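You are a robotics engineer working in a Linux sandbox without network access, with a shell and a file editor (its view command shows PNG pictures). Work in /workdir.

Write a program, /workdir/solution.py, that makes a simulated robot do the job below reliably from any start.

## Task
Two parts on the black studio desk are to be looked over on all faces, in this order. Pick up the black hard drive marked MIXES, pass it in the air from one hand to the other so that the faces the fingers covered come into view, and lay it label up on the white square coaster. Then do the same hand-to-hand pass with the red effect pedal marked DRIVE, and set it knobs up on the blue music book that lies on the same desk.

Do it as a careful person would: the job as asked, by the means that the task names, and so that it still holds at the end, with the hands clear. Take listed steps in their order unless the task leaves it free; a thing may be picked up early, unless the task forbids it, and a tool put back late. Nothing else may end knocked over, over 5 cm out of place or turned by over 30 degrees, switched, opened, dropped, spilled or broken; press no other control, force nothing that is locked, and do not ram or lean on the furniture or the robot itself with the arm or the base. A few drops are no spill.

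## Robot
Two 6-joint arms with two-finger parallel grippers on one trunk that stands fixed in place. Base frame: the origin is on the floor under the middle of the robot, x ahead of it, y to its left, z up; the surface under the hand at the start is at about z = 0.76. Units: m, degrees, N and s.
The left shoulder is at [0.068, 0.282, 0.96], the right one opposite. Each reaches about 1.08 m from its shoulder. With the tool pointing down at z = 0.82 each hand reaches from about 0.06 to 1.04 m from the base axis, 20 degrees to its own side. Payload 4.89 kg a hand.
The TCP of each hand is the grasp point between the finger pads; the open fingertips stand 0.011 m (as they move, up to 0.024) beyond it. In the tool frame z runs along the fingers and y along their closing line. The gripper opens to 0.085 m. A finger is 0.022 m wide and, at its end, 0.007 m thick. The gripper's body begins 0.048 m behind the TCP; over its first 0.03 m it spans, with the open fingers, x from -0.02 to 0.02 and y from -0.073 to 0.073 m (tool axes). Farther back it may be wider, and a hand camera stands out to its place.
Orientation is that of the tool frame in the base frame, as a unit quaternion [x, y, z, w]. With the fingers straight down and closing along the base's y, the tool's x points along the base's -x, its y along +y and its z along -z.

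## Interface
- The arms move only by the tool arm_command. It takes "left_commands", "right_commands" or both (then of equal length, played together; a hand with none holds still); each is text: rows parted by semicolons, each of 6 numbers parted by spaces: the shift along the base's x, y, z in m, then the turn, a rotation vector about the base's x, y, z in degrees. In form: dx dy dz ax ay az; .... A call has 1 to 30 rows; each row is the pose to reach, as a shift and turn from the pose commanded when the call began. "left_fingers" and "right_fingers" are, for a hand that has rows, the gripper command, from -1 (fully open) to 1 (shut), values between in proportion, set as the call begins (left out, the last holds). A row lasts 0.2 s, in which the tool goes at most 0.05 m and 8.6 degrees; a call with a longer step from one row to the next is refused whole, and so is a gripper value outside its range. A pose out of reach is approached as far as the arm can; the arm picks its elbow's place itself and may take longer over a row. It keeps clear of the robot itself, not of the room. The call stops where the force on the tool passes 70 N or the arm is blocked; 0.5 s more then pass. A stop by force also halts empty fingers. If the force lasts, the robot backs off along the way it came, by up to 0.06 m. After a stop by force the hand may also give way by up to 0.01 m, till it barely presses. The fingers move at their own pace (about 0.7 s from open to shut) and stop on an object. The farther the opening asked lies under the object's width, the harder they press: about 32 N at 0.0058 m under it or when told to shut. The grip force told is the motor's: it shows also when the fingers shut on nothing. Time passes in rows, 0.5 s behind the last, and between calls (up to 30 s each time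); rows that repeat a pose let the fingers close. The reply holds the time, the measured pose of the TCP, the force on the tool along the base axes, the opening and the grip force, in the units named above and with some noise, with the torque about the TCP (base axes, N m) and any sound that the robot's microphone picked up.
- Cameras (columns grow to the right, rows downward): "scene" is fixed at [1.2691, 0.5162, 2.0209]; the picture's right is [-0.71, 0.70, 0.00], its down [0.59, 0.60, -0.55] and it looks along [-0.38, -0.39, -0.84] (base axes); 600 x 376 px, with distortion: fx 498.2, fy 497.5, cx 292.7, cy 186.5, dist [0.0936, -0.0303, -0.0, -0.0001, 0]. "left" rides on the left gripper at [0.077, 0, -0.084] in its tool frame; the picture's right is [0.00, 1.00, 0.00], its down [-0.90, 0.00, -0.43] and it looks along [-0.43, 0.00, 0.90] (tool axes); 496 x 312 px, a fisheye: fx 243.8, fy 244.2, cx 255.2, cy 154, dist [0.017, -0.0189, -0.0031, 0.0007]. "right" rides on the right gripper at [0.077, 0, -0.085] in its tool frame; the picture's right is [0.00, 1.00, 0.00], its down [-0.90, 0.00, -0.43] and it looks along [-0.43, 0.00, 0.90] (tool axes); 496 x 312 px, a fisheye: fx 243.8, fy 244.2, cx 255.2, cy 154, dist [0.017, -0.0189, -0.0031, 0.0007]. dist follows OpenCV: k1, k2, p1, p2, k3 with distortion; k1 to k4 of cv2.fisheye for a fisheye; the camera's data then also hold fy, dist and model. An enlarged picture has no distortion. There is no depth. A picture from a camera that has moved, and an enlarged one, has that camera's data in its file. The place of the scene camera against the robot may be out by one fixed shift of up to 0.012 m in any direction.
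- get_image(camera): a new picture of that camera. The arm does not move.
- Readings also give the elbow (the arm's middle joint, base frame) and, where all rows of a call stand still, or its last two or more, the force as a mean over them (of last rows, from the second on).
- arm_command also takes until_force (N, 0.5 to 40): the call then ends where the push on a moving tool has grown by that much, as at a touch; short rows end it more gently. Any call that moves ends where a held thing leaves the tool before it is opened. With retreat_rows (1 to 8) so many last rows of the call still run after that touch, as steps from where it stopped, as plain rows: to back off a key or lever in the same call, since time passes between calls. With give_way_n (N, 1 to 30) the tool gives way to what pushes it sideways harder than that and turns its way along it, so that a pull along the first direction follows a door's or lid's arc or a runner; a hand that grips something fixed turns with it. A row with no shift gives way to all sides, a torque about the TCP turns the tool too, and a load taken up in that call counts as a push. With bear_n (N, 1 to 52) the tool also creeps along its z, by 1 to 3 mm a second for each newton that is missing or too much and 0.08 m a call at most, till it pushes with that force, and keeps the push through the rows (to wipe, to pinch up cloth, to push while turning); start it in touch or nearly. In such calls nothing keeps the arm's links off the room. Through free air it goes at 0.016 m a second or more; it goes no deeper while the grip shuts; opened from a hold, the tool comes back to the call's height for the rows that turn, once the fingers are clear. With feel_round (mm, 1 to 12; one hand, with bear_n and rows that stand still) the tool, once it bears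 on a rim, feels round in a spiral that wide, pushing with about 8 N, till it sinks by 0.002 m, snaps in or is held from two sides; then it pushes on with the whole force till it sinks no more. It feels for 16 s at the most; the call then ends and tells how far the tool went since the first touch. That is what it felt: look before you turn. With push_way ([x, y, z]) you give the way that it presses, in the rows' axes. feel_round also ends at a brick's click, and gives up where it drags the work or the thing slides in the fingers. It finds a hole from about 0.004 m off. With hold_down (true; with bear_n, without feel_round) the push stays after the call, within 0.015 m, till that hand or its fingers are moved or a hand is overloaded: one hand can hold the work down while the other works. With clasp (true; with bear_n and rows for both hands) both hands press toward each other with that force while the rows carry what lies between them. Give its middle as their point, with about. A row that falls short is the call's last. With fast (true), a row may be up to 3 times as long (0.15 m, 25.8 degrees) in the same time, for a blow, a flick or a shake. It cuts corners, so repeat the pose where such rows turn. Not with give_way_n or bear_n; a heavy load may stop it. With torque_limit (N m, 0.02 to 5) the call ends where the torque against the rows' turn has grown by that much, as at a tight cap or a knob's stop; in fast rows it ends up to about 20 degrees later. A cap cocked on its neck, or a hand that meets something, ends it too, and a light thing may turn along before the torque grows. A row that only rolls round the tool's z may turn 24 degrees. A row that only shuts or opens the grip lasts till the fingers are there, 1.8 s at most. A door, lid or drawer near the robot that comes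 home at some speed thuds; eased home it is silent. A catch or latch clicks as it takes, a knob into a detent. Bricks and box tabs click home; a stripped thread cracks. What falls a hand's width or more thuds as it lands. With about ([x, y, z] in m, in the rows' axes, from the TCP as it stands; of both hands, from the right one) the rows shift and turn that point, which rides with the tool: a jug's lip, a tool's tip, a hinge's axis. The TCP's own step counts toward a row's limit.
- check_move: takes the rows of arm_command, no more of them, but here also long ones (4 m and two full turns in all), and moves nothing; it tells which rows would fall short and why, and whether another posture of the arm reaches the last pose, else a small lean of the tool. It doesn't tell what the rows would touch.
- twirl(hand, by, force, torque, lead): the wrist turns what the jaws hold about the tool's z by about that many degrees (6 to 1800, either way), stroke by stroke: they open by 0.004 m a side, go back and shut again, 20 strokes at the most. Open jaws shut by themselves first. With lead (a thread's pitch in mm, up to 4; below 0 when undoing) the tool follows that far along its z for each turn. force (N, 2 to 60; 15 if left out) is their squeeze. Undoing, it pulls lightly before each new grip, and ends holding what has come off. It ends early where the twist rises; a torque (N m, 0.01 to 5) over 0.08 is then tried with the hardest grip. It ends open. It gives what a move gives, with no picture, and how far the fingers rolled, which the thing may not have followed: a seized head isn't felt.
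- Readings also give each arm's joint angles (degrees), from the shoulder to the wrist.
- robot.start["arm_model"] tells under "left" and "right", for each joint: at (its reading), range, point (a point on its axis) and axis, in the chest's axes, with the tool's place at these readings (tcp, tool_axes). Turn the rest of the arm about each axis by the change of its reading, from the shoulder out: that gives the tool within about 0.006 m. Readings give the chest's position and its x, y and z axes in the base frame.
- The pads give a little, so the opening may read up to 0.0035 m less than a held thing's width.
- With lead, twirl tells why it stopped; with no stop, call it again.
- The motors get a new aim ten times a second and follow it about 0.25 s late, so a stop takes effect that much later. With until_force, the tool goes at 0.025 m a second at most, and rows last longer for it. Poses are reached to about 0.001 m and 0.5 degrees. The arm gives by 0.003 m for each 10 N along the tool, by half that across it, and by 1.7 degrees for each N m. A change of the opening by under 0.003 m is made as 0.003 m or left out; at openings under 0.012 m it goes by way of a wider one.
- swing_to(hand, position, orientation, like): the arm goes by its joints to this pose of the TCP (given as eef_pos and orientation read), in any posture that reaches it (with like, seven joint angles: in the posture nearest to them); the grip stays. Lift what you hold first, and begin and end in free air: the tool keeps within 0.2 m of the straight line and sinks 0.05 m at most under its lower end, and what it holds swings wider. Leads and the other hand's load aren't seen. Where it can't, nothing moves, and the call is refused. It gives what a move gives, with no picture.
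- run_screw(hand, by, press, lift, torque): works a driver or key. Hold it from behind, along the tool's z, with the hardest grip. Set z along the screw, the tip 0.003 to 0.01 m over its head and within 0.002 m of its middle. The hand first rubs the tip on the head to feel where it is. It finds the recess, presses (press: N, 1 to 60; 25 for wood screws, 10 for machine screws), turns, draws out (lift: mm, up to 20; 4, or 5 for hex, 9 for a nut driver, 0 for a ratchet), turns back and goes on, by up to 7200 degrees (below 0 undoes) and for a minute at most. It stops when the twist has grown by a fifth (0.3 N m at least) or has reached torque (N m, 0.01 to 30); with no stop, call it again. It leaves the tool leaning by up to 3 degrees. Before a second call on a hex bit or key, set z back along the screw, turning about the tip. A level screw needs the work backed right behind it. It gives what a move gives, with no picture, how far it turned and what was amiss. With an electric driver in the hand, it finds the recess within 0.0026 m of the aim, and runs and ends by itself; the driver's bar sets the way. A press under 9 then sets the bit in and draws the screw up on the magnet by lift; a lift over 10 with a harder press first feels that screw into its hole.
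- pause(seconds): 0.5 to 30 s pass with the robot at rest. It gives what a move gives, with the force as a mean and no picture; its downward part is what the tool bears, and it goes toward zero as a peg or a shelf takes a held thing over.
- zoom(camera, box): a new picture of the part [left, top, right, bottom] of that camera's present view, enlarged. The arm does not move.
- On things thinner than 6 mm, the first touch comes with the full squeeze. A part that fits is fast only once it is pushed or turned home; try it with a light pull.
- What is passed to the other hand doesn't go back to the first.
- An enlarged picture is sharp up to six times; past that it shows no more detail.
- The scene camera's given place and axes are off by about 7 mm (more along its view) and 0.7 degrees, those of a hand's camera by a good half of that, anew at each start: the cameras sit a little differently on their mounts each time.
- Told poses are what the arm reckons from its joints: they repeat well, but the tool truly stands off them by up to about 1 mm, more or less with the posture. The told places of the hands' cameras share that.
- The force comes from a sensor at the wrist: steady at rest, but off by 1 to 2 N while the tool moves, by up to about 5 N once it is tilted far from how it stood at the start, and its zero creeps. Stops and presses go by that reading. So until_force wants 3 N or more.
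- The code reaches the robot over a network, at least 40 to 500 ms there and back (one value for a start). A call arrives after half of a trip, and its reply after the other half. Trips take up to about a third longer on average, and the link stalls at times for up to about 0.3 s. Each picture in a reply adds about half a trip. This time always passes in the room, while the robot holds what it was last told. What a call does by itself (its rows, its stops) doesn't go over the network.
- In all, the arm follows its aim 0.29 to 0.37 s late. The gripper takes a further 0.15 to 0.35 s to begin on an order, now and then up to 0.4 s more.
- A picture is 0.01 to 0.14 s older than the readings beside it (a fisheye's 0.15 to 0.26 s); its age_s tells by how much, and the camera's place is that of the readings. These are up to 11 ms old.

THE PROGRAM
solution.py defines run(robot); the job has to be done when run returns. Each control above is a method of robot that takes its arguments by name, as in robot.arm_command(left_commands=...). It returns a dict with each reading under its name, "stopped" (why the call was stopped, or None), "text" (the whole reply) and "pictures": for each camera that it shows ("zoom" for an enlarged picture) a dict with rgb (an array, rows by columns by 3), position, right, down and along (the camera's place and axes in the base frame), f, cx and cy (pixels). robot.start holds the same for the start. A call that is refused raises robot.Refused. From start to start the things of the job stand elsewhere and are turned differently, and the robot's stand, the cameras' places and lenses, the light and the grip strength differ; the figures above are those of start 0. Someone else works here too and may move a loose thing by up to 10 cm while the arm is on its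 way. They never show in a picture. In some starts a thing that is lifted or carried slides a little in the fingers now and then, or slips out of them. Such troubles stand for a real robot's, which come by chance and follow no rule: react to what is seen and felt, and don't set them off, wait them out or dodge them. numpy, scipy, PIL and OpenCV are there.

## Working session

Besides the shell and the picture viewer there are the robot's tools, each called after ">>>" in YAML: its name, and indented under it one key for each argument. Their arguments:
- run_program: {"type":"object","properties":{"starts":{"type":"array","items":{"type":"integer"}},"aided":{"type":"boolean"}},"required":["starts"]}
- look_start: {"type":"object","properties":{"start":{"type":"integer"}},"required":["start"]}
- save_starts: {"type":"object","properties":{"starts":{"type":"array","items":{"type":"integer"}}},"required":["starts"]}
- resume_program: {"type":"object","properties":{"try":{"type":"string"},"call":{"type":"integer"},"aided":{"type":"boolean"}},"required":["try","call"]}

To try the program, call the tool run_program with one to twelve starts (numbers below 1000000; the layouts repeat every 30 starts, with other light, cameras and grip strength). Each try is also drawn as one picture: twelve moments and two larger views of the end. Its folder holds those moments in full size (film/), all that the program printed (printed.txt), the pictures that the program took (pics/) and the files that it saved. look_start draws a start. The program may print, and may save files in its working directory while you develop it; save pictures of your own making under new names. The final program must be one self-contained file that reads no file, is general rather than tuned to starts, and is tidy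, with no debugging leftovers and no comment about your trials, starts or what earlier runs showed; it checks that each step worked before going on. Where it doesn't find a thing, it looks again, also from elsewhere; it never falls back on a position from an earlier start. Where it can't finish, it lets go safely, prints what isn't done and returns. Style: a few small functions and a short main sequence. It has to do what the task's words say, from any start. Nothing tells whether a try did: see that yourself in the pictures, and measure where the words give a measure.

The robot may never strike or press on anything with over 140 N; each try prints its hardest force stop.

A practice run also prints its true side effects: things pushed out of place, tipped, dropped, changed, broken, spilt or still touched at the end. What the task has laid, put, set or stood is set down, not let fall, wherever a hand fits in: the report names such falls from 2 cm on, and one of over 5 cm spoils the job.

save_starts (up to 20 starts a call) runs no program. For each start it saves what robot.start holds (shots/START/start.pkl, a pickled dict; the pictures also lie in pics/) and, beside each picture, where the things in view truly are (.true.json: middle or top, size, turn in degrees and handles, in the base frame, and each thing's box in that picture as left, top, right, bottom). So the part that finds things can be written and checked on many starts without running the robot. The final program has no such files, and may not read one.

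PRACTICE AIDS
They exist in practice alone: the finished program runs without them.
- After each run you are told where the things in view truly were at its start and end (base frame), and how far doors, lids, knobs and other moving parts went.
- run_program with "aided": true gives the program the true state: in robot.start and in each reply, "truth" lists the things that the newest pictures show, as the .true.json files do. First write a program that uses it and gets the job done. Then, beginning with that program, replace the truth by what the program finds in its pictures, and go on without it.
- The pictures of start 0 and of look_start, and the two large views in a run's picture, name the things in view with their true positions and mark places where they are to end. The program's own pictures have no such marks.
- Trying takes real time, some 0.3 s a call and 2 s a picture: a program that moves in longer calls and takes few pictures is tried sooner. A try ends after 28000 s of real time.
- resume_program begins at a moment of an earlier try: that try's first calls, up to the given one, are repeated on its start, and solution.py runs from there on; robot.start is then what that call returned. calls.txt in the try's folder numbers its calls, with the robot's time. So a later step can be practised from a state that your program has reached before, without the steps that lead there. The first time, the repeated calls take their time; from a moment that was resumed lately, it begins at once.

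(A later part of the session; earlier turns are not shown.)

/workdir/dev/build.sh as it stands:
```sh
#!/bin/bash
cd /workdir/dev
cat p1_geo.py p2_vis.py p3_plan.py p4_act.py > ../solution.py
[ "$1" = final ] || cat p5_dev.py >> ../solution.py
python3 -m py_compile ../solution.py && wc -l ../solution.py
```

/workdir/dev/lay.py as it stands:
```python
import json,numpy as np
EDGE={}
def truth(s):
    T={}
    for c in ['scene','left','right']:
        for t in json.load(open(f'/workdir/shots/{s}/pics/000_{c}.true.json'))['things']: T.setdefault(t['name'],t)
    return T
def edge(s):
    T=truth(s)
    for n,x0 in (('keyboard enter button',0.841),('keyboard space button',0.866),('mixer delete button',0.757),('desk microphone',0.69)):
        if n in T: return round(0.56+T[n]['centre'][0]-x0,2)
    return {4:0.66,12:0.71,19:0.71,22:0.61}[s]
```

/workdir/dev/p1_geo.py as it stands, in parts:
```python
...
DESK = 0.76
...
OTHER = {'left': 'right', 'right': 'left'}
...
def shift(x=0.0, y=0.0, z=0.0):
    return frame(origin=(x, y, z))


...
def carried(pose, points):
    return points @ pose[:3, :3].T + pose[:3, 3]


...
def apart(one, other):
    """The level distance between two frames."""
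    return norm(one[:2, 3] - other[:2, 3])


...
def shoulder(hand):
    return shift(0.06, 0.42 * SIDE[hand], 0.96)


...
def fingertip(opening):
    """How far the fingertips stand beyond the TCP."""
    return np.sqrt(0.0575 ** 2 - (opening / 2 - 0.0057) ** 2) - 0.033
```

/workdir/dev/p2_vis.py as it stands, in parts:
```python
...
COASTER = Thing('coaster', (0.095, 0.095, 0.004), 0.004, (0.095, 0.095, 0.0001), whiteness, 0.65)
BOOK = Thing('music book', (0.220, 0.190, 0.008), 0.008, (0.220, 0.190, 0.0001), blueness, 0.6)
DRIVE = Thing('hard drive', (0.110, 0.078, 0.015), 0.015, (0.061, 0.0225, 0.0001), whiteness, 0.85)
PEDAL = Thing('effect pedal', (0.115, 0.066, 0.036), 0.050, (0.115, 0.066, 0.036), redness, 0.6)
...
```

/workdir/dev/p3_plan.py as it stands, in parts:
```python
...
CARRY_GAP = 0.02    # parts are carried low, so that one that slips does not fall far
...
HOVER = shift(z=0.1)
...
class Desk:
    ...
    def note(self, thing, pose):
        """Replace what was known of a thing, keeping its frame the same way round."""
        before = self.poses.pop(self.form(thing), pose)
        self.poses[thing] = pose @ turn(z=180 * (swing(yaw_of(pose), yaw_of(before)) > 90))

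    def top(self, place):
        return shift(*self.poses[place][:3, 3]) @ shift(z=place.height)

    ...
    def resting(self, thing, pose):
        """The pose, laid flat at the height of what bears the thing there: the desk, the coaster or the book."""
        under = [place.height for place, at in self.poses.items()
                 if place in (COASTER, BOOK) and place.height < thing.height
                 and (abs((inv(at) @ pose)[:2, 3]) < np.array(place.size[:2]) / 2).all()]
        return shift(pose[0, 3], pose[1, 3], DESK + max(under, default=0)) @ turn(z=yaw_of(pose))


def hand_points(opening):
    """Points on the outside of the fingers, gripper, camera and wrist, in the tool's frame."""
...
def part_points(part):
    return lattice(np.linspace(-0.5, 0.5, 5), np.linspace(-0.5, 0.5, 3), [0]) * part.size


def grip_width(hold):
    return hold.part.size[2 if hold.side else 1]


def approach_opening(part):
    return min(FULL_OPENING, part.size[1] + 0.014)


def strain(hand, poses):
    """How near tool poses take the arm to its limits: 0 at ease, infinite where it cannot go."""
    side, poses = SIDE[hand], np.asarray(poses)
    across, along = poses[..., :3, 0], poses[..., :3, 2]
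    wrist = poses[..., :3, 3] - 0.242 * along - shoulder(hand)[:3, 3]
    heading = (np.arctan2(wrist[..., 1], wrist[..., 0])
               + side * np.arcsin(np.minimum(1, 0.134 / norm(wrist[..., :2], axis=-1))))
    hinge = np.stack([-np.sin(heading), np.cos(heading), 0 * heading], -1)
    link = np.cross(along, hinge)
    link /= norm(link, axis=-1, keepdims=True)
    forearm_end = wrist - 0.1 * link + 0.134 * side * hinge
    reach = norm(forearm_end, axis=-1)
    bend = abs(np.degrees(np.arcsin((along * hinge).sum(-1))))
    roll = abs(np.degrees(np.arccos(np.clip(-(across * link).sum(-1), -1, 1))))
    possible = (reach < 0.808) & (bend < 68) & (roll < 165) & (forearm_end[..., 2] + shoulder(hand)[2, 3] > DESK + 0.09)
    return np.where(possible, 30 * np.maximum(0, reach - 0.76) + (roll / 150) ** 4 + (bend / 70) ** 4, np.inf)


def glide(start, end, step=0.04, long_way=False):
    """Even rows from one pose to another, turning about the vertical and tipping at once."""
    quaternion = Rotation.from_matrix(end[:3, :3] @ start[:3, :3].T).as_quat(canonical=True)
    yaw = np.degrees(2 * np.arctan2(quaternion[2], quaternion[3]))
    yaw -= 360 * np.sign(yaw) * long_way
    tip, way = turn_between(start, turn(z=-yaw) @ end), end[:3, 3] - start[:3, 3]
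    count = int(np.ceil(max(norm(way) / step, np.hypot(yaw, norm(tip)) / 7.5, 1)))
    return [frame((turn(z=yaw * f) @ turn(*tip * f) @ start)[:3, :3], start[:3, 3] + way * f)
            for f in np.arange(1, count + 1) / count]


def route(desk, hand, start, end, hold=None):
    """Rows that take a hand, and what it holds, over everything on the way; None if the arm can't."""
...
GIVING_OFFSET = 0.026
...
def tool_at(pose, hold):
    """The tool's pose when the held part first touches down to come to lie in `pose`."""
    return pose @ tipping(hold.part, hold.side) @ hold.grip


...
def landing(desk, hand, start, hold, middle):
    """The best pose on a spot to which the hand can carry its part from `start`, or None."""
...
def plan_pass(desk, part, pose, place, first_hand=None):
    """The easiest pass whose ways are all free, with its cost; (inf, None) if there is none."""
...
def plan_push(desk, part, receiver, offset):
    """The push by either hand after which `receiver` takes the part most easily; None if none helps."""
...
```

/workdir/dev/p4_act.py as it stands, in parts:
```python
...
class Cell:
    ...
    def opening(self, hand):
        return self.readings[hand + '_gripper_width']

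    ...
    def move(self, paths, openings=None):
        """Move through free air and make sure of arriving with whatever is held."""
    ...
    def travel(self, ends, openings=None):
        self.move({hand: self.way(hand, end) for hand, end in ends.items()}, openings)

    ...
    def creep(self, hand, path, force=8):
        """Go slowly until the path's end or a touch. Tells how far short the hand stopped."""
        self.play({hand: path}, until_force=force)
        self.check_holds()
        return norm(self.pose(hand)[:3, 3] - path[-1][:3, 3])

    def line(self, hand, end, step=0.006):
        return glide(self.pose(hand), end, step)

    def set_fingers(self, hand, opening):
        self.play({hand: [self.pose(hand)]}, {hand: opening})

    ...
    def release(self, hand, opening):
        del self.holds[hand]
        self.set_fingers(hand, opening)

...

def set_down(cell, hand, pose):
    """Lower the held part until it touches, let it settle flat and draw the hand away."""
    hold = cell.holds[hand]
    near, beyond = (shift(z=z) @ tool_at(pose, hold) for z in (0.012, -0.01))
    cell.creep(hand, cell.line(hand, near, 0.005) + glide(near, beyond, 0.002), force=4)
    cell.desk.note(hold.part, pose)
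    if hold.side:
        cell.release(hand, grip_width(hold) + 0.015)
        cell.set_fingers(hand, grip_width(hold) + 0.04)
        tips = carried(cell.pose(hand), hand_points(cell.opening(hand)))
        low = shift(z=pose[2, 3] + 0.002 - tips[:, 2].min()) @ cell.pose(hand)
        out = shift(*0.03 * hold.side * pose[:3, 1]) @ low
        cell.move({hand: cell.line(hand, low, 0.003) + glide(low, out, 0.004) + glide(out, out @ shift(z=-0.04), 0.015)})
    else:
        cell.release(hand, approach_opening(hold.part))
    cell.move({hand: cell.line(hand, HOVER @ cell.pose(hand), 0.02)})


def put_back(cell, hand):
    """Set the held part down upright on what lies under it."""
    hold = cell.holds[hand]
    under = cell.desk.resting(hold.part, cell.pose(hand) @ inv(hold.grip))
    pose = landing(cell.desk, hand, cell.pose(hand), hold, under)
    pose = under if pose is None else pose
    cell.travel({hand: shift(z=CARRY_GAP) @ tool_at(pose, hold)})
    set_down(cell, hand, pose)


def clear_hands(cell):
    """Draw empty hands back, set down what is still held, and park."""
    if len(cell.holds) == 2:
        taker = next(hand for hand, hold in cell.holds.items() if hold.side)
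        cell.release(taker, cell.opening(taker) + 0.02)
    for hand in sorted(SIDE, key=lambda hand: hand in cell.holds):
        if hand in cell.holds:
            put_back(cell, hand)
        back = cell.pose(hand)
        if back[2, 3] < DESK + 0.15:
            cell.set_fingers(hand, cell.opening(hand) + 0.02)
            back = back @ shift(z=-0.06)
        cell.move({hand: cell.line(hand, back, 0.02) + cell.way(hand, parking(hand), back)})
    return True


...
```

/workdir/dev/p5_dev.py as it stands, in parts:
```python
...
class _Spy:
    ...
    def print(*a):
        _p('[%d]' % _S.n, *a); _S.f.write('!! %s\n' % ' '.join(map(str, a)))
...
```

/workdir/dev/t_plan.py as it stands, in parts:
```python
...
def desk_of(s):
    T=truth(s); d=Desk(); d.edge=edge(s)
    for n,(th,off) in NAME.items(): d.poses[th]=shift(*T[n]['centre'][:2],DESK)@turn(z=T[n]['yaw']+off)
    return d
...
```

>>> run_program:
  starts: [12,13,16,29]
  aided: true

```text
start 12: the program ran to its end; ended at 320 s after 129 calls; force stops 0; side effects: none; picture: runs/011_start12/film.png
truly, at the start (base frame, m): hard drive middle [0.742, -0.069, 0.767], turned -73.0 degrees; blank coaster middle [0.791, 0.117, 0.762], turned -26.0 degrees; effect pedal middle [0.857, -0.239, 0.785], turned 138.0 degrees; music book middle [0.793, -0.467, 0.764], turned 82.0 degrees
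truly, at the end (base frame, m): hard drive middle [0.793, 0.115, 0.771], turned -129.0 degrees; blank coaster middle [0.791, 0.117, 0.762], turned -26.0 degrees; effect pedal middle [0.799, -0.465, 0.793], turned 18.0 degrees; music book middle [0.793, -0.467, 0.764], turned 82.0 degrees; mixer mic fader middle [0.739, 0.685, 0.808], slid to 0.0 (shut 0.0, open 0.05); mixer piano fader middle [0.761, 0.654, 0.808], slid to 0.0 (shut 0.0, open 0.05)
truly, parts that move: keyboard enter button slides from 0 (shut) to 3 (open) mm: -0 at the start, -0 to -0 on the way, -0 at the end; keyboard space button slides from 0 (shut) to 3 (open) mm: -0 at the start, -0 to -0 on the way, -0 at the end; mixer delete button slides from 0 (shut) to 3 (open) mm: -0 at the start, -0 to -0 on the way, -0 at the end; power conditioner main switch turns from 0 (shut) to 36 (open) degrees: 36 at the start, 36 to 36 on the way, 36 at the end; mixer export button slides from 0 (shut) to 3 (open) mm: -0 at the start, -0 to -0 on the way, -0 at the end; mixer play button slides from 0 (shut) to 3 (open) mm: -0 at the start, -0 to -0 on the way, -0 at the end; mixer piano fader slides from 0 (shut) to 50 (open) mm: 0 at the start, 0 to 0 on the way, 0 at the end; mixer click button slides from 0 (shut) to 3 (open) mm: -0 at the start, -0 to -0 on the way, -0 at the end
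[25] Setback: the hard drive is not in the right hand.
[41] Setback: the hard drive is not in the right hand.
[81] Setback: the effect pedal is no longer where it was.
[129] Done: passing the hard drive and setting it on the coaster.
[129] Done: passing the effect pedal and setting it on the music book.

start 13: the program ran to its end; ended at 272 s after 115 calls; force stops 0; side effects: none; picture: runs/011_start13/film.png
truly, at the start (base frame, m): hard drive middle [0.738, -0.075, 0.767], turned 139.0 degrees; blank coaster middle [0.666, 0.211, 0.762], turned 27.0 degrees; effect pedal middle [0.666, -0.301, 0.785], turned 127.0 degrees; music book middle [0.73, -0.49, 0.764], turned -90.0 degrees; desk microphone middle [0.69, -0.78, 0.927], turned -90.0 degrees; keyboard enter button middle [0.841, 0.092, 0.781], slid to -0.0 (shut 0.0, open 0.003); computer mouse middle [0.89, -0.35, 0.779], turned -70.0 degrees
truly, at the end (base frame, m): hard drive middle [0.666, 0.209, 0.771], turned -130.0 degrees; blank coaster middle [0.666, 0.211, 0.762], turned 27.0 degrees; effect pedal middle [0.735, -0.484, 0.793], turned 19.0 degrees; music book middle [0.73, -0.49, 0.764], turned -90.0 degrees; mixer piano fader middle [0.661, 0.653, 0.808], slid to 0.0 (shut 0.0, open 0.05); mixer mic fader middle [0.64, 0.685, 0.808], slid to 0.0 (shut 0.0, open 0.05); mixer click button middle [0.717, 0.586, 0.802], slid to -0.0 (shut 0.0, open 0.003); mixer main fader middle [0.704, 0.637, 0.808], slid to 0.025 (shut 0.0, open 0.05); mixer export button middle [0.737, 0.557, 0.802], slid to -0.0 (shut 0.0, open 0.003); mixer delete button middle [0.757, 0.529, 0.802], slid to -0.0 (shut 0.0, open 0.003); mixer record button middle [0.752, 0.611,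 0.802], slid to -0.0 (shut 0.0, open 0.003); desk microphone middle [0.69, -0.78, 0.927], turned -90.0 degrees; mixer stop button middle [0.772, 0.582, 0.802], slid to -0.0 (shut 0.0, open 0.003); mixer play button middle [0.792, 0.553, 0.802], slid to -0.0 (shut 0.0, open 0.003); desk mixer middle [0.75, 0.64, 0.781], turned -55.0 degrees; mixer phantom power switch middle [0.746, 0.686, 0.814], turned to -0.0 degrees (shut 0.0, open 36.0)
truly, parts that move: keyboard enter button slides from 0 (shut) to 3 (open) mm: -0 at the start, -0 to -0 on the way, -0 at the end; keyboard space button slides from 0 (shut) to 3 (open) mm: -0 at the start, -0 to -0 on the way, -0 at the end; mixer delete button slides from 0 (shut) to 3 (open) mm: -0 at the start, -0 to -0 on the way, -0 at the end; mixer play button slides from 0 (shut) to 3 (open) mm: -0 at the start, -0 to -0 on the way, -0 at the end; mixer export button slides from 0 (shut) to 3 (open) mm: -0 at the start, -0 to -0 on the way, -0 at the end; mixer stop button slides from 0 (shut) to 3 (open) mm: -0 at the start, -0 to -0 on the way, -0 at the end; mixer click button slides from 0 (shut) to 3 (open) mm: -0 at the start, -0 to -0 on the way, -0 at the end; power conditioner main switch turns from 0 (shut) to 36 (open) degrees: 36 at the start, 36 to 36 on the way, 36 at the end
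[29] Setback: the hard drive is not in the left hand.
[79] Setback: the effect pedal is not in the left hand.
[115] Done: passing the hard drive and setting it on the coaster.
[115] Done: passing the effect pedal and setting it on the music book.

start 16: the program ran to its end; ended at 185 s after 84 calls; force stops 0; side effects: none; picture: runs/011_start16/film.png
truly, at the start (base frame, m): hard drive middle [0.797, -0.104, 0.767], turned 116.0 degrees; blank coaster middle [0.659, -0.098, 0.762], turned 91.0 degrees; effect pedal middle [0.718, -0.376, 0.785], turned -105.0 degrees; music book middle [0.78, -0.563, 0.764], turned -90.0 degrees; keyboard enter button middle [0.891, 0.043, 0.781], slid to -0.0 (shut 0.0, open 0.003); keyboard space button middle [0.916, 0.221, 0.781], slid to -0.0 (shut 0.0, open 0.003); computer keyboard middle [0.955, 0.175, 0.772], turned -98.0 degrees
truly, at the end (base frame, m): hard drive middle [0.66, -0.098, 0.771], turned 117.0 degrees; blank coaster middle [0.659, -0.098, 0.762], turned 91.0 degrees; effect pedal middle [0.782, -0.559, 0.793], turned -120.0 degrees; music book middle [0.78, -0.563, 0.764], turned -90.0 degrees; mixer mic fader middle [0.689, 0.635, 0.808], slid to 0.0 (shut 0.0, open 0.05); mixer main fader middle [0.753, 0.587, 0.808], slid to 0.025 (shut 0.0, open 0.05); mixer export button middle [0.787, 0.508, 0.802], slid to -0.0 (shut 0.0, open 0.003); mixer delete button middle [0.807, 0.479, 0.802], slid to -0.0 (shut 0.0, open 0.003)
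truly, parts that move: keyboard enter button slides from 0 (shut) to 3 (open) mm: -0 at the start, -0 to -0 on the way, -0 at the end; keyboard space button slides from 0 (shut) to 3 (open) mm: -0 at the start, -0 to -0 on the way, -0 at the end; mixer delete button slides from 0 (shut) to 3 (open) mm: -0 at the start, -0 to -0 on the way, -0 at the end; mixer export button slides from 0 (shut) to 3 (open) mm: -0 at the start, -0 to -0 on the way, -0 at the end; mixer play button slides from 0 (shut) to 3 (open) mm: -0 at the start, -0 to -0 on the way, -0 at the end; mixer click button slides from 0 (shut) to 3 (open) mm: -0 at the start, -0 to -0 on the way, -0 at the end; mixer stop button slides from 0 (shut) to 3 (open) mm: -0 at the start, -0 to -0 on the way, -0 at the end; power conditioner main switch turns from 0 (shut) to 36 (open) degrees: 36 at the start, 36 to 36 on the way, 36 at the end
[84] Done: passing the hard drive and setting it on the coaster.
[84] Done: passing the effect pedal and setting it on the music book.

start 29: the program ran to its end; ended at 235 s after 100 calls; force stops 0; side effects: none; picture: runs/011_start29/film.png
truly, at the start (base frame, m): hard drive middle [0.731, -0.022, 0.767], turned -53.0 degrees; blank coaster middle [0.659, 0.136, 0.762], turned 5.0 degrees; effect pedal middle [0.792, -0.211, 0.785], turned 112.0 degrees; music book middle [0.733, -0.411, 0.764], turned 173.0 degrees; computer mouse middle [0.94, -0.347, 0.779], turned -70.0 degrees; keyboard enter button middle [0.891, 0.092, 0.781], slid to -0.0 (shut 0.0, open 0.003); desk microphone middle [0.74, -0.78, 0.927], turned -90.0 degrees; keyboard space button middle [0.916, 0.271, 0.781], slid to -0.0 (shut 0.0, open 0.003); computer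 keyboard middle [0.955, 0.225, 0.772], turned -98.0 degrees
truly, at the end (base frame, m): hard drive middle [0.659, 0.144, 0.771], turned -38.0 degrees; blank coaster middle [0.659, 0.136, 0.762], turned 6.0 degrees; effect pedal middle [0.738, -0.406, 0.793], turned 20.0 degrees; music book middle [0.733, -0.411, 0.764], turned 173.0 degrees; mixer piano fader middle [0.711, 0.653, 0.808], slid to 0.0 (shut 0.0, open 0.05); mixer mic fader middle [0.69, 0.684, 0.808], slid to 0.0 (shut 0.0, open 0.05); mixer click button middle [0.767, 0.586, 0.802], slid to -0.0 (shut 0.0, open 0.003); mixer main fader middle [0.754, 0.637, 0.808], slid to 0.025 (shut 0.0, open 0.05); mixer export button middle [0.787, 0.557, 0.802], slid to -0.0 (shut 0.0, open 0.003); mixer delete button middle [0.807, 0.529, 0.802], slid to -0.0 (shut 0.0, open 0.003)
truly, parts that move: keyboard enter button slides from 0 (shut) to 3 (open) mm: -0 at the start, -0 to -0 on the way, -0 at the end; keyboard space button slides from 0 (shut) to 3 (open) mm: -0 at the start, -0 to -0 on the way, -0 at the end; mixer delete button slides from 0 (shut) to 3 (open) mm: -0 at the start, -0 to -0 on the way, -0 at the end; mixer export button slides from 0 (shut) to 3 (open) mm: -0 at the start, -0 to -0 on the way, -0 at the end; mixer play button slides from 0 (shut) to 3 (open) mm: -0 at the start, -0 to -0 on the way, -0 at the end; mixer click button slides from 0 (shut) to 3 (open) mm: -0 at the start, -0 to -0 on the way, -0 at the end; power conditioner main switch turns from 0 (shut) to 36 (open) degrees: 36 at the start, 36 to 36 on the way, 36 at the end; mixer main fader slides from 0 (shut) to 50 (open) mm: 25 at the start, 25 to 25 on the way, 25 at the end
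[25] Setback: the hard drive is not in the left hand.
[100] Done: passing the hard drive and setting it on the coaster.
[100] Done: passing the effect pedal and setting it on the music book.
```

```bash
cd /workdir; for s in 12 13 16 29; do echo == $s; grep -E "plan|!!|TRUE|push_closer(>creep)? t|STOP" runs/011_start$s/trace.txt | sed -e 's/| [lr] n=[0-9]* //g' -e 's/STOP stopped in row/S/' -e 's/      TRUE//' | cut -c1-120 | grep -vE "coaster \(|book \(" | grep -E -A2 "plan|!!|push_closer" | grep -v "^--" | head -42; done
```

```text
== 12
   # plan at [ 0.742 -0.068] cost 1.4 giver right lean 15 meet [ 0.808 -0.053  0.821]
 hard drive ([0.741, -0.069, 0.768], -74.0, 0)
25 hand_over>pick_and_pass t=57.2 [0.5846, 0.2751, 0.9417] w=0.0551 g=0 F=[3, 0, -1] [0.7846, -0.0856, 0.8184] w=0.0632 
!! Setback: the hard drive is not in the right hand.
   # plan at [ 0.76  -0.068] cost 1.2 giver right lean 15 meet [ 0.808 -0.053  0.821]
 hard drive ([0.758, -0.068, 0.768], -86.0, 0)
41 hand_over>pick_and_pass t=100.1 [0.6564, 0.1357, 0.9198] w=0.0551 g=0 F=[3, 0, -1] [0.8024, -0.0814, 0.8368] w=0.0632
!! Setback: the hard drive is not in the right hand.
   # plan at [ 0.79  -0.044] cost 0.6 giver right lean 15 meet [ 0.807 -0.054  0.821]
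 hard drive ([0.788, -0.044, 0.768], -135.0, 0)
 hard drive ([0.809, -0.059, 0.827], -135.0, 32)
   # plan at [ 0.857 -0.238] cost inf 
   # plan push ('right', 0, array([0.  , 0.16]))
   # plan at [ 0.738 -0.131] cost 2.8 giver left lean 15 meet [ 0.806 -0.046  0.817]
75 hand_over>push_closer t=185.3 [0.4301, 0.4603, 1.0204] w=0.0853 g=0 F=[0, -1, 0] 
 effect pedal ([0.947, -0.248, 0.785], 139.0, 0)
!! Setback: the effect pedal is no longer where it was.
   # plan at [ 0.948 -0.248] cost inf 
   # plan push ('right', 0, array([0.  , 0.26]))
   # plan at [ 0.754 -0.074] cost 2.1 giver left lean 15 meet [ 0.806 -0.046  0.817]
88 hand_over>push_closer t=213.5 [0.4299, 0.4601, 1.0205] w=0.0853 g=0 F=[0, 0, 0] 
96 hand_over>push_closer>creep t=240.5 [0.7488, -0.0757, 0.792] w=0.0802 g=0 F=[0, -1, -1] 
 effect pedal ([0.756, -0.079, 0.785], 139.0, 0)
97 hand_over>push_closer t=242.6 [0.7489, -0.0753, 0.892] w=0.0802 g=0 F=[0, 0, 0] 
   # plan at [ 0.756 -0.079] cost 2.1 giver left lean 15 meet [ 0.806 -0.046  0.817]
 effect pedal ([0.756, -0.078, 0.785], 138.0, 0)
 effect pedal ([0.816, -0.037, 0.839], 44.0, 32)
!! Done: passing the hard drive and setting it on the coaster.
!! Done: passing the effect pedal and setting it on the music book.
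== 13
   # plan at [ 0.739 -0.075] cost 1.7 giver right lean 15 meet [ 0.71  -0.054  0.821]
 hard drive ([0.739, -0.074, 0.768], 139.0, 0)
 hard drive ([0.711, -0.059, 0.828], -135.0, 32)
!! Setback: the hard drive is not in the left hand.
 hard drive ([0.709, 0.062, 0.768], -131.0, 0)
 hard drive ([0.667, 0.21, 0.786], -130.0, 0)
   # plan at [ 0.666 -0.301] cost inf 
   # plan push ('right', -25, array([0.03, 0.05]))
   # plan at [ 0.653 -0.242] cost 2.1 giver left lean 15 meet [ 0.709 -0.046  0.817]
57 hand_over>push_closer t=127.7 [0.4305, 0.4601, 1.0203] w=0.0851 g=0 F=[0, -1, 0] 
65 hand_over>push_closer>creep t=147.2 [0.6532, -0.2412, 0.7902] w=0.0804 g=1 F=[1, -1, 0] 
 effect pedal ([0.647, -0.248, 0.785], 117.0, 0)
66 hand_over>push_closer t=149.2 [0.6525, -0.2409, 0.89] w=0.0804 g=0 F=[0, 0, -1] 
   # plan at [ 0.647 -0.247] cost 2.8 giver left lean 15 meet [ 0.709 -0.046  0.817]
 effect pedal ([0.648, -0.249, 0.785], 117.0, 0)
79 hand_over>pick_and_pass t=182.6 [0.7011, -0.0144, 0.8442] w=0.0512 g=0 F=[1, 0, 1] [0.6508, -0.1301, 0.9017] w=0.0764
!! Setback: the effect pedal is not in the left hand.
   # plan at [ 0.689 -0.073] cost 0.9 giver left lean 15 meet [ 0.709 -0.046  0.817]
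 effect pedal ([0.688, -0.074, 0.785], 47.0, 0)
 effect pedal ([0.717, -0.035, 0.838], 45.0, 32)
!! Done: passing the hard drive and setting it on the coaster.
!! Done: passing the effect pedal and setting it on the music book.
== 16
   # plan at [ 0.797 -0.104] cost 1.1 giver left lean 15 meet [0.745 0.003 0.821]
 hard drive ([0.797, -0.104, 0.768], 116.0, 0)
 hard drive ([0.747, 0.005, 0.826], 120.0, 32)
   # plan at [ 0.718 -0.376] cost 7.0 giver left lean 45 meet [ 0.739 -0.245  0.817]
   # plan push ('right', 0, array([ 0. , -0.1]))
   # plan at [ 0.744 -0.28 ] cost 2.6 giver left lean 30 meet [0.742 0.054 0.817]
43 hand_over>push_closer t=92.6 [0.4302, 0.4603, 1.0194] w=0.0853 g=0 F=[0, 0, 1] 
51 hand_over>push_closer>creep t=111.3 [0.7438, -0.279, 0.7893] w=0.0804 g=0 F=[-1, -1, 1] 
 effect pedal ([0.743, -0.286, 0.785], -105.0, 0)
52 hand_over>push_closer t=113.3 [0.744, -0.2791, 0.8894] w=0.0804 g=0 F=[0, -1, 0] 
   # plan at [ 0.742 -0.286] cost 2.6 giver left lean 30 meet [0.742 0.054 0.817]
 effect pedal ([0.749, 0.066, 0.838], -119.0, 32)
 effect pedal ([0.749, 0.066, 0.837], -119.0, 32)
!! Done: passing the hard drive and setting it on the coaster.
!! Done: passing the effect pedal and setting it on the music book.
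== 29
   # plan at [ 0.731 -0.022] cost 1.1 giver left lean 15 meet [0.757 0.004 0.821]
 hard drive ([0.731, -0.022, 0.768], -53.0, 0)
25 hand_over>pick_and_pass t=55.9 [0.7445, 0.0308, 0.8366] w=0.0631 g=0 F=[-1, 1, -2] [0.6303, -0.195, 0.9214] w=0.0552 
!! Setback: the hard drive is not in the left hand.
   # plan at [ 0.74  -0.011] cost 1.2 giver left lean 15 meet [0.757 0.004 0.821]
 hard drive ([0.739, -0.011, 0.768], -29.0, 0)
 hard drive ([0.758, 0.01, 0.827], -44.0, 32)
   # plan at [ 0.791 -0.211] cost 5.6 giver left lean 45 meet [ 0.751 -0.145  0.817]
   # plan push ('right', 0, array([0.  , 0.08]))
   # plan at [ 0.762 -0.137] cost 1.8 giver left lean 15 meet [ 0.756 -0.046  0.817]
59 hand_over>push_closer t=139.6 [0.4297, 0.4603, 1.0201] w=0.0851 g=0 F=[0, 0, 0] 
67 hand_over>push_closer>creep t=158.6 [0.7622, -0.1361, 0.7898] w=0.0803 g=0 F=[0, 0, 0] 
 effect pedal ([0.765, -0.143, 0.785], 112.0, 0)
68 hand_over>push_closer t=160.6 [0.7619, -0.1361, 0.8894] w=0.0803 g=0 F=[0, 0, 0] 
   # plan at [ 0.765 -0.143] cost 2.0 giver left lean 15 meet [ 0.756 -0.046  0.817]
 effect pedal ([0.765, -0.142, 0.785], 111.0, 0)
 effect pedal ([0.764, -0.034, 0.837], 45.0, 32)
!! Done: passing the hard drive and setting it on the coaster.
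!! Done: passing the effect pedal and setting it on the music book.
```

View /workdir/runs/011_start12/film.png

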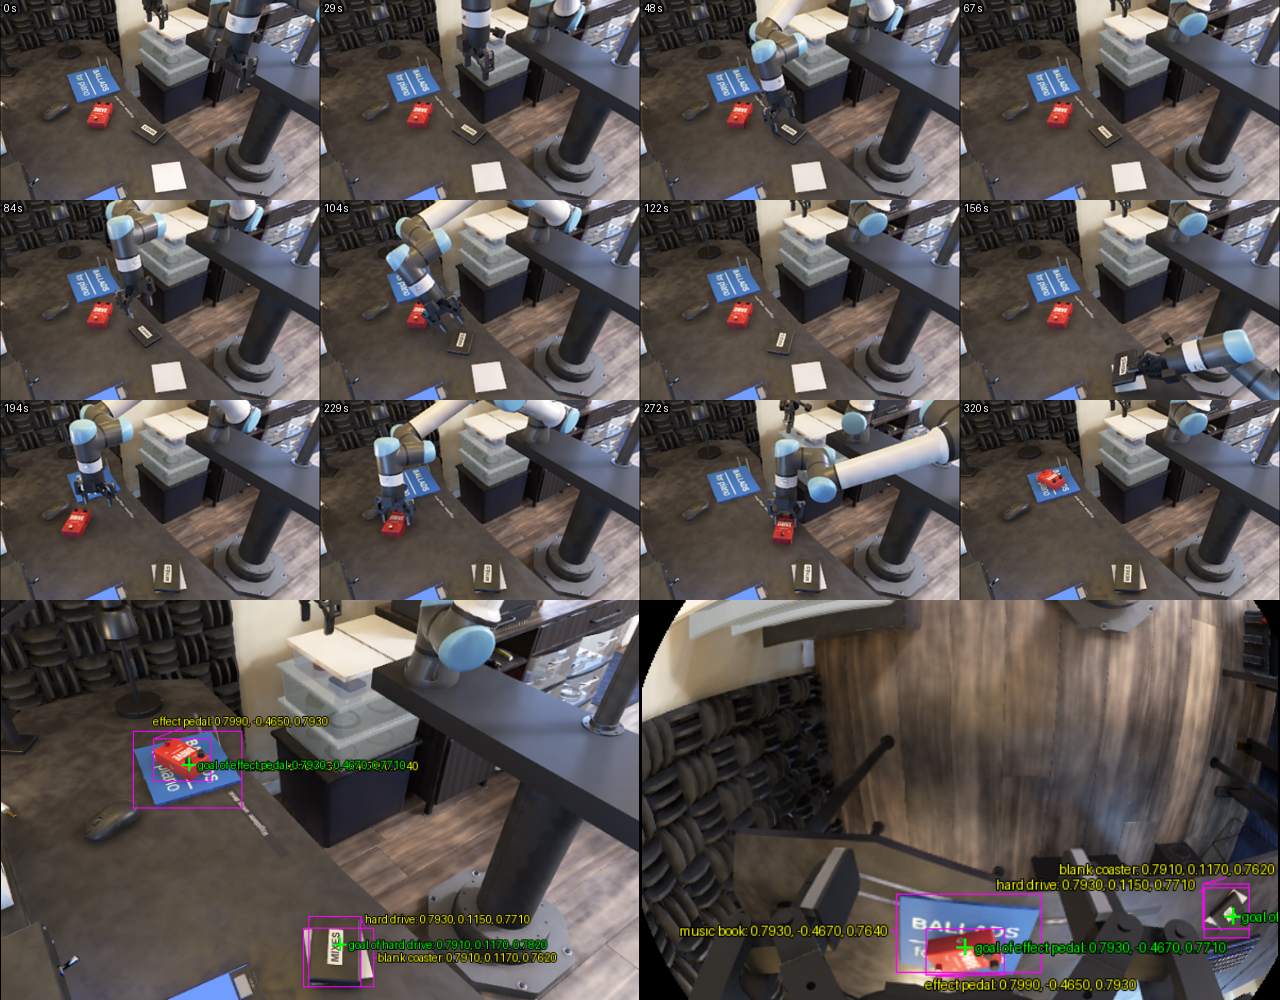

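```bash
cd /workdir/dev && cat > t_lift.py <<'EOF'
from t_plan import *
for s in range(30):
    d=desk_of(s); o='%2d e%.2f'%(s,d.edge); flag=False
    for part,place in ((DRIVE,COASTER),(PEDAL,BOOK)):
        pose=d.poses[part]; c,p=plan_pass(d,part,pose,place)
        if c>4:
            push=plan_push(d,part,'right' if d.poses[place][1,3]>0 else 'left',GIVING_OFFSET)
            if push and plan_pass(d,part,pose@push.moves[-1],place)[0]+2<=c:
                d.note(part,pose@push.moves[-1]); pose=d.poses[part]; c,p=plan_pass(d,part,pose,place)
        tk=OTHER[p.giver]; L=landing(d,tk,p.meeting@p.second.grip,p.second,d.top(place))
        r1=route(d,p.giver,pose@p.first.grip,p.meeting@p.first.grip,p.first)
        r2=route(d,tk,p.meeting@p.second.grip,shift(z=CARRY_GAP)@tool_at(L,p.second),p.second)
        low=lambda r,h:max(carried(t@inv(h.grip),part_points(part))[:,2].min() for t in r)-DESK
        near=min(apart(t@inv(h.grip),at) for r,h in ((r1,p.first),(r2,p.second)) for t in r for th,at in d.poses.items() if th in (DRIVE,PEDAL) and th is not part)
        w=max((carried(t,np.array([[0,0,-0.24]]))[0] for t in r2),key=lambda w:abs(w[1]))
        o+=' | c%.1f %s high %.3f %.3f near %.2f wrist %.2f %+.2f'%(c,p.giver[0],low(r1,p.first),low(r2,p.second),near,w[0]-d.edge,w[1])
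        d.poses[part]=shift(z=place.height)@d.poses[place]
    print(o)
EOF
OMP_NUM_THREADS=1 python3 t_lift.py
```

```text
 0 e0.66 | c2.8 r high 0.040 0.038 near 0.14 wrist -0.10 +0.51 | c1.7 l high 0.040 0.039 near 0.38 wrist -0.06 -0.53
 1 e0.56 | c1.5 r high 0.040 0.038 near 0.15 wrist -0.03 +0.47 | c1.6 l high 0.040 0.039 near 0.33 wrist -0.03 -0.48
 2 e0.56 | c1.1 r high 0.040 0.038 near 0.16 wrist -0.05 +0.34 | c1.4 l high 0.040 0.039 near 0.31 wrist -0.08 -0.54
 3 e0.56 | c1.6 r high 0.042 0.038 near 0.14 wrist -0.01 +0.43 | c1.3 l high 0.040 0.039 near 0.36 wrist -0.01 -0.50
 4 e0.66 | c3.6 r high 0.067 0.037 near 0.05 wrist 0.01 +0.24 | c1.8 l high 0.040 0.039 near 0.11 wrist -0.07 -0.51
 5 e0.61 | c1.2 r high 0.040 0.038 near 0.16 wrist -0.06 +0.44 | c2.4 l high 0.040 0.061 near 0.36 wrist 0.00 -0.58
 6 e0.56 | c1.1 r high 0.040 0.038 near 0.14 wrist -0.13 +0.47 | c1.0 l high 0.040 0.039 near 0.42 wrist -0.09 -0.46
 7 e0.56 | c4.3 r high 0.040 0.039 near 0.13 wrist -0.01 +0.50 | c0.8 l high 0.040 0.039 near 0.32 wrist -0.01 -0.42
 8 e0.56 | c0.7 r high 0.040 0.038 near 0.20 wrist -0.09 +0.37 | c2.3 l high 0.040 0.039 near 0.26 wrist -0.07 -0.56
 9 e0.56 | c1.9 r high 0.040 0.039 near 0.14 wrist -0.10 +0.46 | c1.7 l high 0.040 0.039 near 0.41 wrist -0.04 -0.48
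10 e0.61 | c0.8 r high 0.040 0.038 near 0.15 wrist -0.10 +0.41 | c0.9 l high 0.040 0.039 near 0.33 wrist -0.08 -0.52
11 e0.56 | c2.0 r high 0.040 0.038 near 0.14 wrist -0.12 +0.46 | c0.9 l high 0.040 0.039 near 0.37 wrist -0.04 -0.49
12 e0.71 | c1.7 r high 0.040 0.037 near 0.19 wrist -0.08 +0.28 | c1.8 l high 0.040 0.039 near 0.17 wrist -0.11 -0.56
13 e0.56 | c1.7 r high 0.043 0.038 near 0.24 wrist -0.06 +0.37 | c2.7 l high 0.040 0.039 near 0.26 wrist -0.03 -0.58
14 e0.56 | c1.0 r high 0.040 0.038 near 0.17 wrist -0.12 +0.36 | c1.4 l high 0.040 0.039 near 0.33 wrist -0.00 -0.56
15 e0.61 | c1.8 r high 0.040 0.038 near 0.24 wrist -0.10 +0.44 | c1.1 l high 0.040 0.039 near 0.41 wrist -0.09 -0.51
16 e0.61 | c1.1 l high 0.040 0.037 near 0.28 wrist -0.14 -0.23 | c2.6 l high 0.043 0.061 near 0.08 wrist 0.08 -0.76
17 e0.56 | c1.4 r high 0.040 0.038 near 0.22 wrist -0.12 +0.40 | c1.2 l high 0.040 0.039 near 0.37 wrist -0.02 -0.49
18 e0.56 | c1.5 r high 0.040 0.062 near 0.23 wrist 0.01 +0.33 | c1.9 l high 0.040 0.039 near 0.27 wrist -0.04 -0.60
19 e0.71 | c1.5 r high 0.040 0.036 near 0.15 wrist -0.07 +0.27 | c1.7 l high 0.040 0.039 near 0.16 wrist -0.13 -0.45
20 e0.56 | c1.3 r high 0.040 0.038 near 0.21 wrist -0.06 +0.35 | c1.6 l high 0.040 0.039 near 0.32 wrist -0.09 -0.54
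21 e0.56 | c0.9 r high 0.040 0.037 near 0.25 wrist -0.07 +0.39 | c1.5 l high 0.040 0.039 near 0.31 wrist -0.03 -0.50
22 e0.61 | c0.9 r high 0.040 0.038 near 0.23 wrist -0.12 +0.41 | c1.8 l high 0.040 0.039 near 0.33 wrist -0.07 -0.54
23 e0.61 | c1.7 r high 0.040 0.038 near 0.16 wrist -0.14 +0.45 | c1.8 l high 0.040 0.039 near 0.43 wrist -0.05 -0.54
24 e0.56 | c1.5 r high 0.040 0.037 near 0.20 wrist -0.01 +0.35 | c3.6 l high 0.040 0.039 near 0.24 wrist -0.08 -0.53
25 e0.56 | c1.8 r high 0.040 0.038 near 0.16 wrist -0.06 +0.48 | c1.2 l high 0.040 0.039 near 0.40 wrist -0.04 -0.45
26 e0.56 | c0.8 r high 0.040 0.038 near 0.26 wrist -0.14 +0.41 | c1.5 l high 0.040 0.039 near 0.34 wrist -0.03 -0.58
27 e0.56 | c0.8 r high 0.040 0.037 near 0.22 wrist -0.06 +0.33 | c2.1 l high 0.040 0.039 near 0.30 wrist -0.05 -0.57
28 e0.56 | c2.0 r high 0.040 0.072 near 0.07 wrist -0.09 +0.45 | c1.3 l high 0.040 0.038 near 0.19 wrist -0.09 -0.26
29 e0.61 | c1.1 l high 0.040 0.037 near 0.20 wrist -0.04 -0.15 | c1.8 l high 0.040 0.039 near 0.20 wrist -0.07 -0.50
```

```bash
cd /workdir/dev && python3 - <<'EOF'
s=open('p3_plan.py').read()
old=s[s.index("    possible = (reach < 0.808)"):s.index("def glide(")]
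new='''    possible = (reach < 0.808) & (bend < 68) & (roll < 165) & (forearm_end[..., 2] + shoulder(hand)[2, 3] > DESK + 0.09)
    stretch = 30 * np.maximum(0, reach - 0.76)
    sprawl = 25 * np.maximum(0, side * wrist[..., 1] - 0.18)    # tall gear stands toward the desk's ends
    return np.where(possible, stretch + sprawl + (roll / 150) ** 4 + (bend / 70) ** 4, np.inf)


'''
s=s.replace(old,new)
open('p3_plan.py','w').write(s)
EOF
OMP_NUM_THREADS=1 python3 t_lift.py | grep -E "^(16| 5|13|18|24)"; ./build.sh final; awk 'length>120{print FILENAME": "FNR": "length}' p1_geo.py p2_vis.py p3_plan.py p4_act.py; grep -n "" ../solution.py | awk -F: 'length($0)>124' | cut -c1-160
```

```text
 5 e0.61 | c1.2 r high 0.040 0.038 near 0.16 wrist -0.06 +0.44 | c2.4 l high 0.040 0.061 near 0.36 wrist 0.00 -0.58
13 e0.56 | c1.7 r high 0.043 0.038 near 0.24 wrist -0.06 +0.37 | c2.7 l high 0.040 0.039 near 0.26 wrist -0.03 -0.58
16 e0.61 | c1.1 l high 0.040 0.037 near 0.28 wrist -0.14 -0.23 | c2.7 l high 0.040 0.039 near 0.08 wrist -0.04 -0.58
18 e0.56 | c1.5 r high 0.040 0.062 near 0.23 wrist 0.01 +0.33 | c1.9 l high 0.040 0.039 near 0.27 wrist -0.04 -0.60
24 e0.56 | c1.5 r high 0.040 0.037 near 0.20 wrist -0.01 +0.35 | c3.6 l high 0.040 0.039 near 0.24 wrist -0.08 -0.53
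922 ../solution.py
p2_vis.py: 50: 123
p2_vis.py: 141: 122
p4_act.py: 293: 121
p4_act.py: 386: 123
125:    return (spots[..., 2] < fingertip(view.opening) + 0.005) & (abs(abs(spots[..., 1]) - view.opening / 2 - 0.004) < 0.009)
216:    covers = [(other, at) for other, at in desk.poses.items() if other.height > thing.height and other.name != thing.name]
829:        cell.move({hand: cell.line(hand, low, 0.003) + glide(low, out, 0.004) + glide(out, out @ shift(z=-0.04), 0.015)})
922:        print(f'{"Done" if job.done else "Not done"}: passing the {job.part.name} and setting it on the {job.place.name}.')
```

```bash
cd /workdir/dev && python3 - <<'EOF'
def sub(f,a,b):
    s=open(f).read(); assert a in s,a; open(f,'w').write(s.replace(a,b))
sub('p2_vis.py',"""    return (spots[..., 2] < fingertip(view.opening) + 0.005) & (abs(abs(spots[..., 1]) - view.opening / 2 - 0.004) < 0.009)
""","""    beside_pad = abs(abs(spots[..., 1]) - view.opening / 2 - 0.004)
    return (spots[..., 2] < fingertip(view.opening) + 0.005) & (beside_pad < 0.009)
""")
sub('p2_vis.py',"""    covers = [(other, at) for other, at in desk.poses.items() if other.height > thing.height and other.name != thing.name]
""","""    covers = [(other, at) for other, at in desk.poses.items()
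              if other.height > thing.height and other.name != thing.name]
""")
s=open('p4_act.py').read()
a=s.index('def set_down('); b=s.index('def clear_hands')
s=s[:a]+'''def set_down(cell, hand, pose):
    """Lower the held part until it touches, let it settle flat and draw the hand away."""
    hold = cell.holds[hand]
    beyond = shift(z=-0.01) @ tool_at(pose, hold)
    if cell.creep(hand, cell.line(hand, beyond, 0.002), force=4) > 0.018:
        cell.creep(hand, cell.line(hand, beyond, 0.002), force=6)    # an early touch has to be felt twice
    cell.desk.note(hold.part, pose)
    if hold.side:
        cell.release(hand, grip_width(hold) + 0.015)
        cell.set_fingers(hand, grip_width(hold) + 0.04)
        lowest = carried(cell.pose(hand), hand_points(cell.opening(hand)))[:, 2].min()
        low = shift(z=pose[2, 3] + 0.002 - lowest) @ cell.pose(hand)
        out = shift(*0.03 * hold.side * pose[:3, 1]) @ low
        back = out @ shift(z=-0.04)
        cell.move({hand: cell.line(hand, low, 0.003) + glide(low, out, 0.004) + glide(out, back, 0.015)})
    else:
        cell.release(hand, approach_opening(hold.part))
    cell.move({hand: cell.line(hand, HOVER @ cell.pose(hand), 0.02)})


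def put_back(cell, hand):
    """Set the held part down upright on what lies under it."""
    hold = cell.holds[hand]
    under = cell.desk.resting(hold.part, cell.pose(hand) @ inv(hold.grip))
    pose = landing(cell.desk, hand, cell.pose(hand), hold, under)
    if pose is not None:
        cell.travel({hand: shift(z=CARRY_GAP) @ tool_at(pose, hold)})
    set_down(cell, hand, under if pose is None else pose)


'''+s[b:]
s=s.replace("""        print(f'{"Done" if job.done else "Not done"}: passing the {job.part.name} and setting it on the {job.place.name}.')
""","""        state = 'Done' if job.done else 'Not done'
        print(f'{state}: passing the {job.part.name} and setting it on the {job.place.name}.')
""")
open('p4_act.py','w').write(s)
EOF
./build.sh; cat > ../sum.py <<'EOF'
import sys,re,glob
for d in sorted(glob.glob('/workdir/runs/%s_start*'%sys.argv[1]),key=lambda d:int(d.split('start')[1])):
    L=open(d+'/trace.txt').read().split('\n'); print('==',d.split('/')[-1],end=' ')
    o=[]
    for i,l in enumerate(L):
        if l.startswith('   # edge'): o.append(l[5:])
        if 'plan at' in l: o.append(re.sub(r'.*cost (\S+) (giver (.)\w+ lean (\d+))?.*',r'c\1\3\4',l))
        if 'plan push' in l: o.append('push?')
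        if 'push_closer>creep' in l: o.append('PUSHED')
        if 'plan knobs' in l: o.append('TIPPED')
        if l.startswith('!! Set'): o.append('['+l[16:-1].replace('hard ','').replace('effect ','').replace(' is ',' ').replace(' the ',' ')+']')
        if 'REFUSED' in l: o.append('REFUSED')
        if 'set_down>creep' in l: o.append('set' if 'STOP' in l else 'set-NOTOUCH')
    print(' '.join(o))
EOF
```

```text
988 ../solution.py
```

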